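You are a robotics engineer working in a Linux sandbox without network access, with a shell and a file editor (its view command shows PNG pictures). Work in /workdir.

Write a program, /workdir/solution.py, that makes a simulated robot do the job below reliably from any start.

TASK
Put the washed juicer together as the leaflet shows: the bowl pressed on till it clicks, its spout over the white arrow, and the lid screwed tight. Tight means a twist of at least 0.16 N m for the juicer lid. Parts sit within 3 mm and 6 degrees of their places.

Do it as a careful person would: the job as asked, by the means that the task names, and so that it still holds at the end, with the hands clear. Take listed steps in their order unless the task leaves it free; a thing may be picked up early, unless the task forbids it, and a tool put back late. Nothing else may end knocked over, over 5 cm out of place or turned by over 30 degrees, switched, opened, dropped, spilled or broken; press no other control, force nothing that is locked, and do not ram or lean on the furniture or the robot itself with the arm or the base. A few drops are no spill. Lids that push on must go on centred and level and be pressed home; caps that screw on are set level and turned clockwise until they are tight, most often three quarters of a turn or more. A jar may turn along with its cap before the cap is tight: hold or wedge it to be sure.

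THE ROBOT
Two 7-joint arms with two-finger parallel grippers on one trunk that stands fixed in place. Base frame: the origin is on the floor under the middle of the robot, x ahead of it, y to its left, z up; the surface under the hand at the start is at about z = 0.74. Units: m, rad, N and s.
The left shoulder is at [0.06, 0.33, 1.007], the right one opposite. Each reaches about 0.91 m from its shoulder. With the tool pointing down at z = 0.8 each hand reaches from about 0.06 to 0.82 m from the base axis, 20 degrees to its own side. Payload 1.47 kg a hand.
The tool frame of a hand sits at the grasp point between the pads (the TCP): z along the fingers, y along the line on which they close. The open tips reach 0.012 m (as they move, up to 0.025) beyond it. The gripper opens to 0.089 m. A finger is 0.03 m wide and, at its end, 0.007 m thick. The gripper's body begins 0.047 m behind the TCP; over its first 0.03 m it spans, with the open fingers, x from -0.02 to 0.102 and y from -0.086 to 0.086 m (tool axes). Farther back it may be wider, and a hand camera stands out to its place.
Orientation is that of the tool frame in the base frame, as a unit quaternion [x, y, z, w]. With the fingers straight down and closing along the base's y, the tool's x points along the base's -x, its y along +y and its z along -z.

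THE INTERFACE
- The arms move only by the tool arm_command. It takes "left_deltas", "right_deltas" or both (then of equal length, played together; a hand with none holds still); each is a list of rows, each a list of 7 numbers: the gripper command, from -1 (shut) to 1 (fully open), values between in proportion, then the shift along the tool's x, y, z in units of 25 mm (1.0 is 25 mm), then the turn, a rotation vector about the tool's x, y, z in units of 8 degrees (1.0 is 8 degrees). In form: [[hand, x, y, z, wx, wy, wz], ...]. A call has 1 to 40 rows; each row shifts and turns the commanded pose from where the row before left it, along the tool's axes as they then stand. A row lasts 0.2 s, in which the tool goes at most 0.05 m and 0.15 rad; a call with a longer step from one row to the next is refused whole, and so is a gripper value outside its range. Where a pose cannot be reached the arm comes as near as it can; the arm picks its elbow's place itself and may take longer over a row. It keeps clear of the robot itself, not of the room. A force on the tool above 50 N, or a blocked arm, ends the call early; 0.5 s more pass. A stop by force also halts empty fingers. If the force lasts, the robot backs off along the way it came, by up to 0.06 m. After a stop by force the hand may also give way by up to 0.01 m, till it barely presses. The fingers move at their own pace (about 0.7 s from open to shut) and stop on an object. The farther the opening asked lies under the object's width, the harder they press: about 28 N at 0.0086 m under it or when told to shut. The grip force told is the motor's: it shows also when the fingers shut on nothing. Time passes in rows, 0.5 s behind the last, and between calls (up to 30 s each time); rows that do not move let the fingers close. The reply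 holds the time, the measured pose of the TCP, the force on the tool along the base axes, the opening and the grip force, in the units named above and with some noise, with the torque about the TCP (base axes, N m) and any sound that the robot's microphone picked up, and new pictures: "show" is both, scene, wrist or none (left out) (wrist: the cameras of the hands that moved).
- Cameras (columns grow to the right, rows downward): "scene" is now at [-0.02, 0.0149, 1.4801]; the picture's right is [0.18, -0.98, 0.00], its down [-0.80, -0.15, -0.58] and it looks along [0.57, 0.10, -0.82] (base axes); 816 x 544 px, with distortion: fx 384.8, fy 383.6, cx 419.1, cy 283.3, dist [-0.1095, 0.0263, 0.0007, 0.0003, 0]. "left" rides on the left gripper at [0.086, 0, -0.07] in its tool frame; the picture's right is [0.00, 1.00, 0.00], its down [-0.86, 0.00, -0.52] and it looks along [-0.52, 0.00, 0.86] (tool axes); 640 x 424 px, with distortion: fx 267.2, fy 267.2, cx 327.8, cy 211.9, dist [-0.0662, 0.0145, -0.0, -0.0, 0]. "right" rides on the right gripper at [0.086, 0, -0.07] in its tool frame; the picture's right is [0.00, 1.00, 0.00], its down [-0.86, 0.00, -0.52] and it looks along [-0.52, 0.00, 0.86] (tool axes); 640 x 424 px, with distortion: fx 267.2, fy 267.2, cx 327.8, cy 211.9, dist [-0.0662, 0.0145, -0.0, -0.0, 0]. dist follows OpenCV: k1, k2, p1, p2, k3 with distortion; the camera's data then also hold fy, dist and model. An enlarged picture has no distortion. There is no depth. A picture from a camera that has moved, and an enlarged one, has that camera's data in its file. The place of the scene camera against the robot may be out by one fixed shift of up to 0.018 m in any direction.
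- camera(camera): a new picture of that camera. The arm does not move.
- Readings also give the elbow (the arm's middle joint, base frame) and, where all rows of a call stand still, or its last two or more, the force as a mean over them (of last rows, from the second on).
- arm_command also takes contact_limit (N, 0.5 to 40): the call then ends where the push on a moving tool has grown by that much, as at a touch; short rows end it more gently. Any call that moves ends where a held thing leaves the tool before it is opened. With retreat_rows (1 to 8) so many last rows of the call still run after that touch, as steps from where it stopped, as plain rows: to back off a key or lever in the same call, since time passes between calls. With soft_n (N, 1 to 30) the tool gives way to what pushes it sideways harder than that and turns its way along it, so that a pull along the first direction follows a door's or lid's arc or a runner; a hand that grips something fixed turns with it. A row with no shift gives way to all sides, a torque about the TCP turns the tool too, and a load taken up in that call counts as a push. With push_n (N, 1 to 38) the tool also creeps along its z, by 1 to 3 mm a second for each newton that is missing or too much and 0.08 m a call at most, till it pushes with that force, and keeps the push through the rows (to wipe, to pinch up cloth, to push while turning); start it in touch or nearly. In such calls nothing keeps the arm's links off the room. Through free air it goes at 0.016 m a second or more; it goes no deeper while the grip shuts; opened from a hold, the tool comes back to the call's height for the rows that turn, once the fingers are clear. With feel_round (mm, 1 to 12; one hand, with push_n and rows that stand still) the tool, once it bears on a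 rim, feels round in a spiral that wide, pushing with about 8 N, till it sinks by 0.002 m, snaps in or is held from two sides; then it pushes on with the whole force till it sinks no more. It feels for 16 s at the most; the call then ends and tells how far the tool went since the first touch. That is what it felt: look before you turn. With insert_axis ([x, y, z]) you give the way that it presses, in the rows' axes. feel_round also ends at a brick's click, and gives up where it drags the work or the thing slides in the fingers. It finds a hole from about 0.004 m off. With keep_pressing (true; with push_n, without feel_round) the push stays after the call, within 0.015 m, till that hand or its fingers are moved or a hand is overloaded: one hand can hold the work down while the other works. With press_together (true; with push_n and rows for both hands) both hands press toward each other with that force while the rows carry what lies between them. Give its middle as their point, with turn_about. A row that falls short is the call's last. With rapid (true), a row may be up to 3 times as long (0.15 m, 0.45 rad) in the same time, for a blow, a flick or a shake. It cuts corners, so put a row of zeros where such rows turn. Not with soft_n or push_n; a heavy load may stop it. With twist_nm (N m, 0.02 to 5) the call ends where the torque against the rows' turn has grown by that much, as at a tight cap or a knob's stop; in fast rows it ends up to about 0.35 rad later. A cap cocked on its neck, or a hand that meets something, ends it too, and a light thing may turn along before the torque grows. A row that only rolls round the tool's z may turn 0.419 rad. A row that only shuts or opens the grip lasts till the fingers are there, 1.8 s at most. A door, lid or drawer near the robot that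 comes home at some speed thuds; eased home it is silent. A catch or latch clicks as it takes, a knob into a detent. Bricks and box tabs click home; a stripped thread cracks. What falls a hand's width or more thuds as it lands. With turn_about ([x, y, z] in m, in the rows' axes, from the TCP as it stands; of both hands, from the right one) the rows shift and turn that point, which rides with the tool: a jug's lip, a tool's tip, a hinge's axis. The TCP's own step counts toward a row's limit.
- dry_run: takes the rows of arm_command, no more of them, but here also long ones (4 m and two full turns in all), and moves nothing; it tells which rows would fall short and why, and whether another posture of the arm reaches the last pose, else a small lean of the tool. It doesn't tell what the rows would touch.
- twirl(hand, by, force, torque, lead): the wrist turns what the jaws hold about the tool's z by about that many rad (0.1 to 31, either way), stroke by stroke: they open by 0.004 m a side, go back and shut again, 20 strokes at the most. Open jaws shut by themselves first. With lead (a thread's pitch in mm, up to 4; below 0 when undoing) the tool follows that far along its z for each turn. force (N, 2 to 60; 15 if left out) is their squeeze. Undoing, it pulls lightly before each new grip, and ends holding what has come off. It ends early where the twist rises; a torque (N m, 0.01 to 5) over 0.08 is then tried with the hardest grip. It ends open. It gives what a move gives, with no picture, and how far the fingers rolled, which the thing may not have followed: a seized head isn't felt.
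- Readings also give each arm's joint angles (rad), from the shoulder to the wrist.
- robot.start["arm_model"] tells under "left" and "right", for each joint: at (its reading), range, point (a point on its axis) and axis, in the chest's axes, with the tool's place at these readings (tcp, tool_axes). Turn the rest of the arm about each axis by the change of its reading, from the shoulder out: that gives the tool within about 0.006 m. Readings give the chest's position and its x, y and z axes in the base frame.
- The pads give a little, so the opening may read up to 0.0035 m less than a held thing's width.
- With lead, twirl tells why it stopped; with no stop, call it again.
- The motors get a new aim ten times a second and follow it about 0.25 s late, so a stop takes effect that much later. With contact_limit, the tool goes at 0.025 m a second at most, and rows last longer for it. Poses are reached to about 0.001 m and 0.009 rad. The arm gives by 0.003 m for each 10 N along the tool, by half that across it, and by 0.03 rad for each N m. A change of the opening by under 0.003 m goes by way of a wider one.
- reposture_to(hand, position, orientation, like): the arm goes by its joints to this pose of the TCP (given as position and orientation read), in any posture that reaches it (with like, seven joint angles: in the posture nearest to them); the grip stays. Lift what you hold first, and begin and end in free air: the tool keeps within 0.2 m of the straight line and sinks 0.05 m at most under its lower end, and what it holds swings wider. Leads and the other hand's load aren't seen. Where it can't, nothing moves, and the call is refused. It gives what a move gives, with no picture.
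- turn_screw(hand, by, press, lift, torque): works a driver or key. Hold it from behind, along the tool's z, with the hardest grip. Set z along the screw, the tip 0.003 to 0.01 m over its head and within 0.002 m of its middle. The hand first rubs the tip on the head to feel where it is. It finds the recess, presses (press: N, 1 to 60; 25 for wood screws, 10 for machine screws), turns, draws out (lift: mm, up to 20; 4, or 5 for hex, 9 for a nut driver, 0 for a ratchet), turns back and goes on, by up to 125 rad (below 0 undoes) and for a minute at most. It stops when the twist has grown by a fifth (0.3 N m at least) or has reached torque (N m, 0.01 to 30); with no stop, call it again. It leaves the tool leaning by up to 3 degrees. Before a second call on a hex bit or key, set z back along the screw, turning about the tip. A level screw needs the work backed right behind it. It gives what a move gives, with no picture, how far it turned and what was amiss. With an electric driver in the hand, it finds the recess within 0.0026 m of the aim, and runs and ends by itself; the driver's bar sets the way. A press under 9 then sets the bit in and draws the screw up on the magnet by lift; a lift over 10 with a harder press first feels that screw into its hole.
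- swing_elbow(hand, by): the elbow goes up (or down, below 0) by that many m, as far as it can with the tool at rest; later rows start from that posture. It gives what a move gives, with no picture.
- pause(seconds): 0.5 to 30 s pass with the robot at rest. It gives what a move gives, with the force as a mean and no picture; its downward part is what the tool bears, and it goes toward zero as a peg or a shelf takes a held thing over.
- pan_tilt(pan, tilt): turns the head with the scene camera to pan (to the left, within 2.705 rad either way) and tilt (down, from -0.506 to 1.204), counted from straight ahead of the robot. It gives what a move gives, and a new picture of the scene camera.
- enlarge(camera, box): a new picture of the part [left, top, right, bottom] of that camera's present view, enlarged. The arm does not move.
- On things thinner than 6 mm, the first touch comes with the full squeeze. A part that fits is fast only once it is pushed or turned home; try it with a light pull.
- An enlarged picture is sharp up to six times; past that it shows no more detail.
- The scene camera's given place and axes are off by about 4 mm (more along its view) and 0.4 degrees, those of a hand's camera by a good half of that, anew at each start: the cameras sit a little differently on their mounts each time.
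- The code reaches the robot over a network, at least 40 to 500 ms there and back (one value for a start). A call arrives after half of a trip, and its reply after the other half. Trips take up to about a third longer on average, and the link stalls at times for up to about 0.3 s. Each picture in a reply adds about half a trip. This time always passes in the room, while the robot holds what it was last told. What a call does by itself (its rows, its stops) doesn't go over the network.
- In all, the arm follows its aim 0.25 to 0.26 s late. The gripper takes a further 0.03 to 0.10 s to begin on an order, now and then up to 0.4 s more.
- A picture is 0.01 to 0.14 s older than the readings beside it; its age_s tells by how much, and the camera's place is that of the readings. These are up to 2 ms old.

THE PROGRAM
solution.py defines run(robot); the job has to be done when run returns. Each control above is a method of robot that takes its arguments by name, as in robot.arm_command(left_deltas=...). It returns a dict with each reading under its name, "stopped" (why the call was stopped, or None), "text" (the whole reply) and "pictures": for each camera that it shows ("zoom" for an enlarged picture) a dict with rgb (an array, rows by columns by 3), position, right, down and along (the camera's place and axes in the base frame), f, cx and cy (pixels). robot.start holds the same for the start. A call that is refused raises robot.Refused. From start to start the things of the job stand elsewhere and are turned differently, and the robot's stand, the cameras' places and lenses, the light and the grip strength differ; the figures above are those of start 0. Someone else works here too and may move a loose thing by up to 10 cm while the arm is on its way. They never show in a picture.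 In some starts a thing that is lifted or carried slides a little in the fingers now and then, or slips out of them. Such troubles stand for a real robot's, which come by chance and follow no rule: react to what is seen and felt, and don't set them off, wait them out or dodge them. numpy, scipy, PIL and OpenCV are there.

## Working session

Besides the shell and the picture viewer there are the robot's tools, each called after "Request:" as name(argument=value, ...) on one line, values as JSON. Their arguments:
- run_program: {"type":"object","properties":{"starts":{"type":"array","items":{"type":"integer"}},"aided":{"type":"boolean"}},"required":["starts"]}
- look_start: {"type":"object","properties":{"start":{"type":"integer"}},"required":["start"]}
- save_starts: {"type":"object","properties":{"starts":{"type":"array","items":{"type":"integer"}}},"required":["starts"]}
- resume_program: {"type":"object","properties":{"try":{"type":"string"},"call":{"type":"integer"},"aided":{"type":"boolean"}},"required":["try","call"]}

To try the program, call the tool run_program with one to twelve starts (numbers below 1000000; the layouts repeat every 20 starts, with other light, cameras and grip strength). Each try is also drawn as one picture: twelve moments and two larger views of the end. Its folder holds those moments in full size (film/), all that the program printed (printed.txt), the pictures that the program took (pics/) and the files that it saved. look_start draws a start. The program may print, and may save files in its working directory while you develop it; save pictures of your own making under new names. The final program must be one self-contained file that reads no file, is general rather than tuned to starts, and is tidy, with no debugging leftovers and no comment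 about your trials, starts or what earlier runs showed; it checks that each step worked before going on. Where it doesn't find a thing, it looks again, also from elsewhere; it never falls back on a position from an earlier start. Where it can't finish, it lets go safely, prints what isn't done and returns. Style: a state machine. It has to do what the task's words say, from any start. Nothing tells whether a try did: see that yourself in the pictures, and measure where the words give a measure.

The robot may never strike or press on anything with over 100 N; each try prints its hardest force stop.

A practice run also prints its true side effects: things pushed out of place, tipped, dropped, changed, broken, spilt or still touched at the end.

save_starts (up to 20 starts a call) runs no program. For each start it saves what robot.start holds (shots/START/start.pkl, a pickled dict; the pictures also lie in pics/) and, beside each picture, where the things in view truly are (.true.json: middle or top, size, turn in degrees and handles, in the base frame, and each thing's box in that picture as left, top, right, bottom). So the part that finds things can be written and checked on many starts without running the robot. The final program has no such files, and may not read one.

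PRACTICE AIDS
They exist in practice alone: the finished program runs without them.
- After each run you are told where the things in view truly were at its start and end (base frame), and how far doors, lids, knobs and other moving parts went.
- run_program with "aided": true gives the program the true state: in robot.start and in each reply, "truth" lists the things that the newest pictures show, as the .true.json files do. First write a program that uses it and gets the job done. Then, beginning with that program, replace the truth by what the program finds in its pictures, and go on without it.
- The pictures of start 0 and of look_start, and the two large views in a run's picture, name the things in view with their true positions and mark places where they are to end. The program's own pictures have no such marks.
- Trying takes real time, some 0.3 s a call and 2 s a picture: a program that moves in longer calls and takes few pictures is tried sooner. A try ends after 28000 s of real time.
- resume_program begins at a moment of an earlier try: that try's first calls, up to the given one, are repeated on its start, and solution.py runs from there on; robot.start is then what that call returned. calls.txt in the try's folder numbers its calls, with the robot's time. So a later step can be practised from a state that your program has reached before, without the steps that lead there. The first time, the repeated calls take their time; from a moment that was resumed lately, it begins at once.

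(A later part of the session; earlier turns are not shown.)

```bash
cd /workdir; cat > dev/x1.py <<'EOF'
import math, pickle
import cv2
import numpy as np
from scipy.spatial.transform import Rotation

TABLE = 0.74
UP = np.array([0., 0., 1.])
SHOULDER = {'left': np.array([0.06, 0.33, 1.007]), 'right': np.array([0.06, -0.33, 1.007])}
DOWN = np.diag([-1., 1., -1.])
TIP = 0.024
def wrap(a): return (a + np.pi) % (2*np.pi) - np.pi
def turn(v): return Rotation.from_rotvec(v).as_matrix()
def rotvec(R): return Rotation.from_matrix(R).as_rotvec()
def rz(a):
    c, s = math.cos(a), math.sin(a); return np.array([[c, -s, 0], [s, c, 0], [0, 0, 1.]])
def pose(p=(0,0,0), R=np.eye(3)):
    T = np.eye(4); T[:3,:3] = R; T[:3,3] = p; return T
def moved(T, d):
    T = T.copy(); T[:3,3] += d; return T
def apply(T, P): return P @ T[:3,:3].T + T[:3,3]
def wrist(hand, T):
    z = T[:3,2]; A = T[:3,3] - 0.247*z; d = SHOULDER[hand] - A; d = d - (d@z)*z
    return A + 0.076*d/np.linalg.norm(d)
def spare(hand, T): return 0.6487 - np.linalg.norm(wrist(hand, T) - SHOULDER[hand])
def bearing(hand, T):
    d = T[:3,3] - 0.247*T[:3,2] - SHOULDER[hand]; return math.atan2(d[1], d[0])
def heading(T): return math.atan2(-T[0,1], T[1,1])
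def roll(hand, T): return wrap(heading(T) - bearing(hand, T) - np.pi)

def hand_spheres(w):
    S = [(0.086,0,-0.07,0.028),(0.06,0,-0.105,0.018),(0,0,-0.15,0.045),(0,0,-0.19,0.05),(0,0,-0.24,0.055)]
    for s in (-1,1):
        S += [(0,s*0.025,-0.075,0.03),(0,s*0.015,-0.11,0.04),(0,s*(0.05+w/4),-0.07,0.016),(0,s*(w/2+0.026),-0.045,0.018),(0,s*(w/2+0.014),-0.02,0.017)]
    for s in (-1,1):
        for x in (-0.009,0.009): S += [(x,s*(w/2+0.004),0.017,0.007),(x,s*(w/2+0.007),0,0.009)]
    return np.array(S)
def gap(P, r, cyl, wall):
    d = np.hypot(P[:,None,0]-cyl[:,0], P[:,None,1]-cyl[:,1]) - cyl[:,2]; h = P[:,None,2]-cyl[:,3]
    g = (np.hypot(np.maximum(d,0),np.maximum(h,0)) + np.minimum(np.maximum(d,h),0)).min(1)
    g = np.minimum(g, np.maximum((wall+0.4*(P[:,2]-TABLE)-P[:,0])*0.93, P[:,2]-1.01))
    return (g-r).min()
def clearance(hand,T,w,cyl,wall):
    S=hand_spheres(w); W=wrist(hand,T); arm=W+np.outer([0,0.12,0.24,0.36],SHOULDER[hand]+0.1*UP-W)
    return gap(np.vstack([apply(T,S[:,:3]),arm]),np.r_[S[:,3],[0.06]*4],cyl,wall)

PARTS = dict(
 bowl=dict(r=0.052,h=0.064,pinch=0.0505,zc=0.051,open=0.034,seat=0.085,over=0.125,leans=(0,10,20),w=0.005),
 sieve=dict(r=0.049,h=0.063,pinch=0.0455,zc=0.061,open=0.03,seat=0.098,over=0.149,leans=(0,8,15),w=0.007),
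 auger=dict(r=0.029,h=0.066,pinch=0,zc=0.057,open=0.045,seat=0.104,over=0.161,leans=(0,10,20,30),w=0.016),
 lid=dict(r=0.058,h=0.085,pinch=0,zc=0.056,open=0.072,seat=0.145,over=0.170,leans=(0,),w=0.045),
 pusher=dict(r=0.024,h=0.066,pinch=0,zc=0.057,open=0.074,seat=0.173,over=0.224,leans=(0,10,20,30),w=0.048))
def grip_pose(P,az,lean,side):
    R=rz(az)@turn([0,lean,0])@DOWN
    return pose(side*P['pinch']*rz(az)[:,1]+P['zc']*UP-(TIP-0.008)*R[:,2],R)
def plan(name,X,target,cyl,wall):
    P=PARTS[name]; best=None
    for hand in SHOULDER:
      for side in ((-1,1) if P['pinch'] else (0,)):
        for lean in sorted({s*l for l in P['leans'] for s in (-1,1)}):
            AZ=np.radians(np.arange(0,360,15)); G=[grip_pose(P,a,np.radians(lean),side) for a in AZ]
            def cost(T,lift,c):
                m=min(spare(hand,T),spare(hand,moved(T,lift*UP))); r=abs(roll(hand,T))
                if m<0.006 or r>2.7: return 1e3
                g=clearance(hand,T,P['open'],cyl,wall) if c else 1
                if g<0.004: return 1e3
                return 30*max(0,0.04-m)+60*max(0,0.03-g)+0.1*r+max(0,r-2.2)
            a=np.array([cost(X@g,0.03,True) for g in G])
            b=np.array([cost(target@g,P['over']-P['seat']+0.015,False) for g in G])
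            if name=='bowl': i=j=np.argmin(a+b)
            else: i,j=np.argmin(a),np.argmin(b)
            c=a[i]+b[j]+0.02*abs(lean)
            if best is None or c<best[0]: best=(c,hand,X@G[i],target@G[j],lean,side)
    return best
def pulled_in(hand,T):
    T=T.copy()
    for _ in range(20):
        m=spare(hand,T)
        if m>0.0055: break
        a=bearing(hand,T); T[:2,3]-=(0.006-m)*np.array([math.cos(a),math.sin(a)])
    return T
def route(hand,A,B,z):
    out=[]; z=max(z,min(A[2,3],B[2,3]))
    A1=moved(A,max(0,z-A[2,3])*UP); B1=moved(B,max(0,z-B[2,3])*UP)
    for U,V in ((A,A1),(A1,B1),(B1,B)):
        d=V[:3,3]-U[:3,3]; y0=heading(U)
        dy=roll(hand,V)+bearing(hand,V)-roll(hand,U)-bearing(hand,U)
        R0=rz(-y0)@U[:3,:3]; w=rotvec(rz(-heading(V))@V[:3,:3]@R0.T)
        n=int(math.ceil(max(np.linalg.norm(d)/0.03,(abs(dy)+np.linalg.norm(w))/0.14)-1e-6))
        for t in np.arange(1,n+1)/max(n,1): out.append(pulled_in(hand,pose(U[:3,3]+t*d,rz(y0+t*dy)@turn(t*w)@R0)))
    return out

class Bot:
    def __init__(s,robot):
        s.r=robot; s.last=robot.start; s.grip={'left':1.,'right':1.}; s.truth={}; s.note(robot.start)
    def note(s,r):
        for t in r.get('truth') or []:
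            n=t['name'].replace('juicer ',''); o=s.truth.get(n)
            if o and n!=getattr(s,'held',None) and np.linalg.norm(np.subtract(o['centre'],t['centre']))>0.004: print('!! MOVED',n,o['centre'],o['yaw'],'->',t['centre'],t['yaw'],t['tilt'],'at',getattr(s,'phase',''),r.get('time'))
            s.truth[n]=t
        if 'left_position' in r: s.last=r
        ex=[l for l in r['text'].split('\n') if l.startswith('heard')]
        if ex or (r['stopped'] and 'as much as was asked' not in r['stopped']): print('  ..',getattr(s,'phase',''),r.get('time'),ex,r['stopped'])
        return r
    def T(s,h): return pose(s.last[h+'_position'],Rotation.from_quat(s.last[h+'_orientation']).as_matrix())
    def follow(s,h,path,step=0.045,**kw):
        T=s.T(h); rows=[]
        for U in path:
            d=U[:3,3]-T[:3,3]; w=rotvec(T[:3,:3].T@U[:3,:3]); n=max(1,int(math.ceil(max(np.linalg.norm(d)/step,np.linalg.norm(w)/0.145))))
            for i in range(n): rows.append([s.grip[h],*((T[:3,:3]@turn(w*i/n)).T@d/n/0.025),*(w/n/math.radians(8))])
            T=U
        rows=[[float(v) for v in r] for r in rows]; r=s.last
        for i in range(0,len(rows),40):
            r=s.note(s.r.arm_command(**{h+'_deltas':rows[i:i+40]},**kw))
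            if r['stopped']: break
        return r
    def rows(s,h,rows,**kw): return s.note(s.r.arm_command(**{h+'_deltas':[[s.grip[h],*map(float,r)] for r in rows]},**kw))
    def hand(s,h,w):
        s.grip[h]=float(np.clip(w/0.0445-1,-1,1)); return s.rows(h,[[0]*6])
    def go(s,h,B,z): return s.follow(h,route(h,s.T(h),B,z))
    def cam(s,c): return s.note(s.r.camera(camera=c))
    def X(s,n):
        t=s.truth[n]; c=np.array(t['centre']); a=np.radians(t['yaw'])
        if n=='bowl': c=c+rz(a)@[-0.012,0.0225,0]
        return pose([c[0],c[1],c[2]-t['size'][2]/2],rz(a))

def run(robot):
    b=Bot(robot); b.held=None
    def park(h):
        s=1 if h=='left' else -1
        b.go(h,pose([0.24,s*0.52,1.1],rz(s*1.9)@DOWN),1.06)
    b.phase='park'; park('left'); park('right'); b.cam('scene')
    active=None; top=0.125
    for name,P in PARTS.items():
      for attempt in range(3):
        b.phase=name+' plan'; b.held=None
        if b.truth[name]['tilt']>10: print('TIPPED',b.truth[name]); return
        M=b.X('motor'); X=b.X(name)
        cyl=[[*M[:2,3],0.063,TABLE+top],[*apply(M,np.array([0,-0.085,0]))[:2],0.015,TABLE+(0.12 if name!='bowl' else 0)]]+[[*b.X(n)[:2,3],Q['r'],TABLE+Q['h']] for n,Q in PARTS.items() if n!=name and b.X(n)[2,3]<0.76]
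        c,h,G,D,lean,side=plan(name,X,moved(M,P['seat']*UP),np.array(cyl),M[0,3]+0.2)
        print(name,'plan',round(c,2),h,lean,side,np.round(G[:3,3],3),round(roll(h,G),2),round(roll(h,D),2),round(spare(h,G),3))
        if c>500: print('NO PLAN'); return
        if active and active!=h: park(active)
        active=h; b.grip[h]=P['open']/0.0445-1
        b.phase=name+' hover'; b.go(h,pulled_in(h,moved(G,0.09*UP)),TABLE+top+0.07); b.cam(h)
        if np.linalg.norm(b.X(name)[:2,3]-X[:2,3])>0.004: b.cam('scene'); continue
        b.phase=name+' down'; b.go(h,G,0); b.follow(h,[G]); b.cam(h)
        print('   err',np.round(b.T(h)[:3,3]-G[:3,3],4),np.round(rotvec(b.T(h)[:3,:3]@G[:3,:3].T),3),'q7',b.last[h+'_joint angles'][6])
        if np.linalg.norm(b.X(name)[:2,3]-X[:2,3])>0.004: b.go(h,pulled_in(h,moved(G,0.09*UP)),0); b.cam(h); continue
        b.phase=name+' shut'; b.hand(h,0); b.held=name
        H=np.linalg.inv(G)@X
        def inhand(tag):
            b.cam(h); Y=b.X(name); E=b.T(h)@H
            print('   ',tag,b.last['time'],'w',b.last[h+'_grip_width'],'g',b.last[h+'_gripper_force'],'off',np.round((Y[:3,3]-E[:3,3])*1000,1),'yaw',round(np.degrees(rotvec(Y[:3,:3]@E[:3,:3].T)[2])),'tilt',b.truth[name]['tilt'])
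        def lost(r):
            if r['stopped'] or b.last[h+'_grip_width']<0.002:
                print('!! LOST',name,b.phase,np.round(b.T(h)[:3,3],3),r['text'][-300:]); b.note(robot.pause(seconds=2)); b.cam(h); b.hand(h,0.07); park(h); b.cam('scene'); print('!! now',b.truth[name]); return True
        A=moved(D,(P['over']-P['seat']+0.015)*UP)
        b.phase=name+' lift'; r=b.go(h,pulled_in(h,moved(G,(A[2,3]-G[2,3])*UP)),0)
        if lost(r): continue
        inhand('lift')
        b.phase=name+' carry'; r=b.go(h,A,A[2,3])
        if lost(r): continue
        inhand('over')
        M=b.X('motor'); d=(M-b.X(name))[:3,3]*[1,1,0]
        T=moved(b.T(h),d); b.phase=name+' insert'
        b.follow(h,[T]); b.follow(h,[T])
        T[2,3]=D[2,3]-0.003
        r=b.follow(h,[T],step=0.005,contact_limit=6); b.cam(h)
        print('    in',np.round((b.X(name)-M)[:3,3]*1000,1),b.truth[name]['tilt'],b.truth[name]['yaw'],r[h+'_force'])
        if name=='auger' and b.X(name)[2,3]>TABLE+P['seat']+0.002:
            T=b.T(h); piv=T[:3,:3].T@(b.X(name)[:3,3]-T[:3,3]); ax=T[:3,:3].T@UP
            b.rows(h,[[0,0,0,*(ax*0.5)]]*8+[[0]*6]*4,push_n=5,turn_about=piv.tolist(),insert_axis=(-ax).tolist()); b.cam(h)
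            print('    in',np.round((b.X(name)-M)[:3,3]*1000,1),b.truth[name]['tilt'],b.truth[name]['yaw'],b.last[h+'_force'])
        if name=='lid':
            b.phase='screw'
            for k in range(5):
                n=int((roll(h,b.T(h))+2.6)/0.14)
                r=b.rows(h,[[0,0,0,0,0,1]]*max(n,1),push_n=5,twist_nm=0.25); b.cam(h)
                print('    screw',r[h+'_wrist_torque'],b.truth['lid']['yaw'],b.truth['lid']['foot_top_z'],r['stopped'])
                if r['stopped']: break
                b.hand(h,0.06); b.rows(h,[[0,0,0,0,0,-2.8]]*11); T=pose([*M[:2,3],D[2,3]],rz(heading(b.T(h)))@DOWN); b.follow(h,[T]); b.hand(h,0)
        b.phase=name+' release'; b.hand(h,P['w']+0.014); b.go(h,pulled_in(h,moved(b.T(h),0.06*UP)),0); b.cam(h); b.held=None
        print('    end',np.round((b.X(name)-b.X('motor'))[:3,3]*1000,1),b.truth[name]['tilt'],b.truth[name]['yaw'])
        top=P['seat']+P['h']; top=max(top,0.161) if name!='bowl' else top
        break
    park(active); b.cam('scene')
EOF
cp dev/x1.py solution.py
```

```text
(no output)
```

Request:
run_program(starts=[1], aided=true)

```text
start 1: the program ran to its end; ended at 165 s after 102 calls; force stops 0; side effects: none; picture: runs/010_start1/film.png
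truly, at the start (base frame, m): juicer sieve middle [0.784, -0.091, 0.771], turned 125.0 degrees; juicer auger middle [0.531, -0.04, 0.773], turned 116.0 degrees; juicer pusher middle [0.496, 0.078, 0.773], turned -125.0 degrees; juicer bowl middle [0.732, 0.301, 0.772], turned -86.0 degrees; juicer lid middle [0.551, 0.251, 0.782], turned 72.0 degrees; blue bottle hood middle [0.565, 0.465, 0.762], turned 90.0 degrees; juicer motor middle [0.67, 0.075, 0.802], turned -90.0 degrees
truly, at the end (base frame, m): juicer sieve middle [0.67, 0.075, 0.87], turned 137.0 degrees; juicer pusher middle [0.67, 0.074, 0.947], turned -107.0 degrees; juicer bowl middle [0.648, 0.064, 0.857], turned -91.0 degrees; juicer lid middle [0.67, 0.075, 0.922], turned 52.0 degrees
bowl plan 0.08 left 0 1 [0.731 0.269 0.807] -0.36 -0.05 0.049
   err [ 0.0001  0.0007 -0.0009] [0.007 0.003 0.004] q7 -0.602
    lift 19.0 w 0.005 g 27.0 off [1.  0.7 1. ] yaw -1 tilt 1
    over 21.9 w 0.005 g 26.5 off [ 1.5 -0.5  0.8] yaw -1 tilt 0
  .. bowl insert 27.3 ['heard: snap'] None
    in [ 0.7  0.6 85.5] 0 -91.0 [-0.1, 0.6, 2.7]
    end [ 0.7  0.6 85.5] 0 -91.0
sieve plan 0.43 right 15 -1 [ 0.746 -0.065  0.816] 0.55 0.45 0.041
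   err [-0.0008 -0.0003 -0.0005] [ 0.001  0.001 -0.002] q7 -0.719
    lift 50.1 w 0.0074 g 28.0 off [-1.5  0.2 -2.1] yaw 0 tilt 3
    over 52.8 w 0.0064 g 27.4 off [-3.2  0.3 -4.7] yaw 2 tilt 6
    in [  3.   1. 102.] 3 136.0 [-0.4, -0.6, -0.1]
    end [ 0.  0. 99.] 0 137.0
auger plan 0.22 left 10 0 [ 0.529 -0.038  0.813] 0.08 -0.14 0.169
   err [-0.0005 -0.0002 -0.0007] [ 0.003 -0.     0.003] q7 -0.086
    lift 80.6 w 0.0164 g 28.0 off [ 0.6 -1.   0.5] yaw -1 tilt 1
    over 83.2 w 0.0164 g 27.9 off [ 0.6  0.9 -0.5] yaw -5 tilt 0
    in [  0.    0.  120.5] 0 115.0 [1.3, -1.2, 0.4]
    in [ -1.    0.  104.5] 1 147.0 [-0.5, 1.1, 0.2]
    end [  0.    0.  104.5] 0 147.0
lid plan 0.7 left 0 0 [0.551 0.251 0.812] 0.11 -0.13 0.224
   err [-0.0004 -0.0013  0.0004] [ 0.002 -0.     0.   ] q7 -0.108
    lift 105.8 w 0.0438 g 27.9 off [ 2.1 -0.2  1.2] yaw 0 tilt 0
    over 108.6 w 0.0438 g 27.2 off [ 0.5 -0.2  0.8] yaw 0 tilt 0
    in [  0.   0. 146.] 0 45.0 [0.4, -0.5, -0.3]
    screw [0.04, 0.16, 0.05] -91.0 [0.883, 0.968] None
  .. screw 132.7 [] stopped in row 28 (left hand): the torque grew by the amount asked; the commanded pose is now the measured one
    screw [-0.01, -0.01, -0.28] 52.0 [0.879, 0.964] stopped in row 28 (left hand): the torque grew by the amount asked; the commanded pose is now the measured one
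    end [  0.   0. 140.] 0 52.0
pusher plan 0.25 left 10 0 [0.494 0.08  0.813] -0.38 -0.14 0.261
   err [-0.0002 -0.0006 -0.0005] [0.    0.002 0.003] q7 -0.471
    lift 147.6 w 0.0476 g 28.2 off [-0.5 -0.2  0.9] yaw 0 tilt 1
    over 150.0 w 0.0474 g 27.0 off [-0.3  0.3 -0.6] yaw -2 tilt 1
    in [  0.   -1.  174.5] 0 -107.0 [-1.2, 1.3, 4.4]
    end [  0.   -1.  174.5] 0 -107.0
```

```bash
cd /workdir; cut -c1-200 runs/010_start1/printed.txt
```

```text
bowl plan 0.08 left 0 1 [0.731 0.269 0.807] -0.36 -0.05 0.049
   err [ 0.0001  0.0007 -0.0009] [0.007 0.003 0.004] q7 -0.602
    lift 19.0 w 0.005 g 27.0 off [1.  0.7 1. ] yaw -1 tilt 1
    over 21.9 w 0.005 g 26.5 off [ 1.5 -0.5  0.8] yaw -1 tilt 0
  .. bowl insert 27.3 ['heard: snap'] None
    in [ 0.7  0.6 85.5] 0 -91.0 [-0.1, 0.6, 2.7]
    end [ 0.7  0.6 85.5] 0 -91.0
sieve plan 0.43 right 15 -1 [ 0.746 -0.065  0.816] 0.55 0.45 0.041
   err [-0.0008 -0.0003 -0.0005] [ 0.001  0.001 -0.002] q7 -0.719
    lift 50.1 w 0.0074 g 28.0 off [-1.5  0.2 -2.1] yaw 0 tilt 3
    over 52.8 w 0.0064 g 27.4 off [-3.2  0.3 -4.7] yaw 2 tilt 6
    in [  3.   1. 102.] 3 136.0 [-0.4, -0.6, -0.1]
    end [ 0.  0. 99.] 0 137.0
auger plan 0.22 left 10 0 [ 0.529 -0.038  0.813] 0.08 -0.14 0.169
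   err [-0.0005 -0.0002 -0.0007] [ 0.003 -0.     0.003] q7 -0.086
    lift 80.6 w 0.0164 g 28.0 off [ 0.6 -1.   0.5] yaw -1 tilt 1
    over 83.2 w 0.0164 g 27.9 off [ 0.6  0.9 -0.5] yaw -5 tilt 0
    in [  0.    0.  120.5] 0 115.0 [1.3, -1.2, 0.4]
    in [ -1.    0.  104.5] 1 147.0 [-0.5, 1.1, 0.2]
    end [  0.    0.  104.5] 0 147.0
lid plan 0.7 left 0 0 [0.551 0.251 0.812] 0.11 -0.13 0.224
   err [-0.0004 -0.0013  0.0004] [ 0.002 -0.     0.   ] q7 -0.108
    lift 105.8 w 0.0438 g 27.9 off [ 2.1 -0.2  1.2] yaw 0 tilt 0
    over 108.6 w 0.0438 g 27.2 off [ 0.5 -0.2  0.8] yaw 0 tilt 0
    in [  0.   0. 146.] 0 45.0 [0.4, -0.5, -0.3]
    screw [0.04, 0.16, 0.05] -91.0 [0.883, 0.968] None
  .. screw 132.7 [] stopped in row 28 (left hand): the torque grew by the amount asked; the commanded pose is now the measured one
    screw [-0.01, -0.01, -0.28] 52.0 [0.879, 0.964] stopped in row 28 (left hand): the torque grew by the amount asked; the commanded pose is now the measured one
    end [  0.   0. 140.] 0 52.0
pusher plan 0.25 left 10 0 [0.494 0.08  0.813] -0.38 -0.14 0.261
   err [-0.0002 -0.0006 -0.0005] [0.    0.002 0.003] q7 -0.471
    lift 147.6 w 0.0476 g 28.2 off [-0.5 -0.2  0.9] yaw 0 tilt 1
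    over 150.0 w 0.0474 g 27.0 off [-0.3  0.3 -0.6] yaw -2 tilt 1
    in [  0.   -1.  174.5] 0 -107.0 [-1.2, 1.3, 4.4]
    end [  0.   -1.  174.5] 0 -107.0
```

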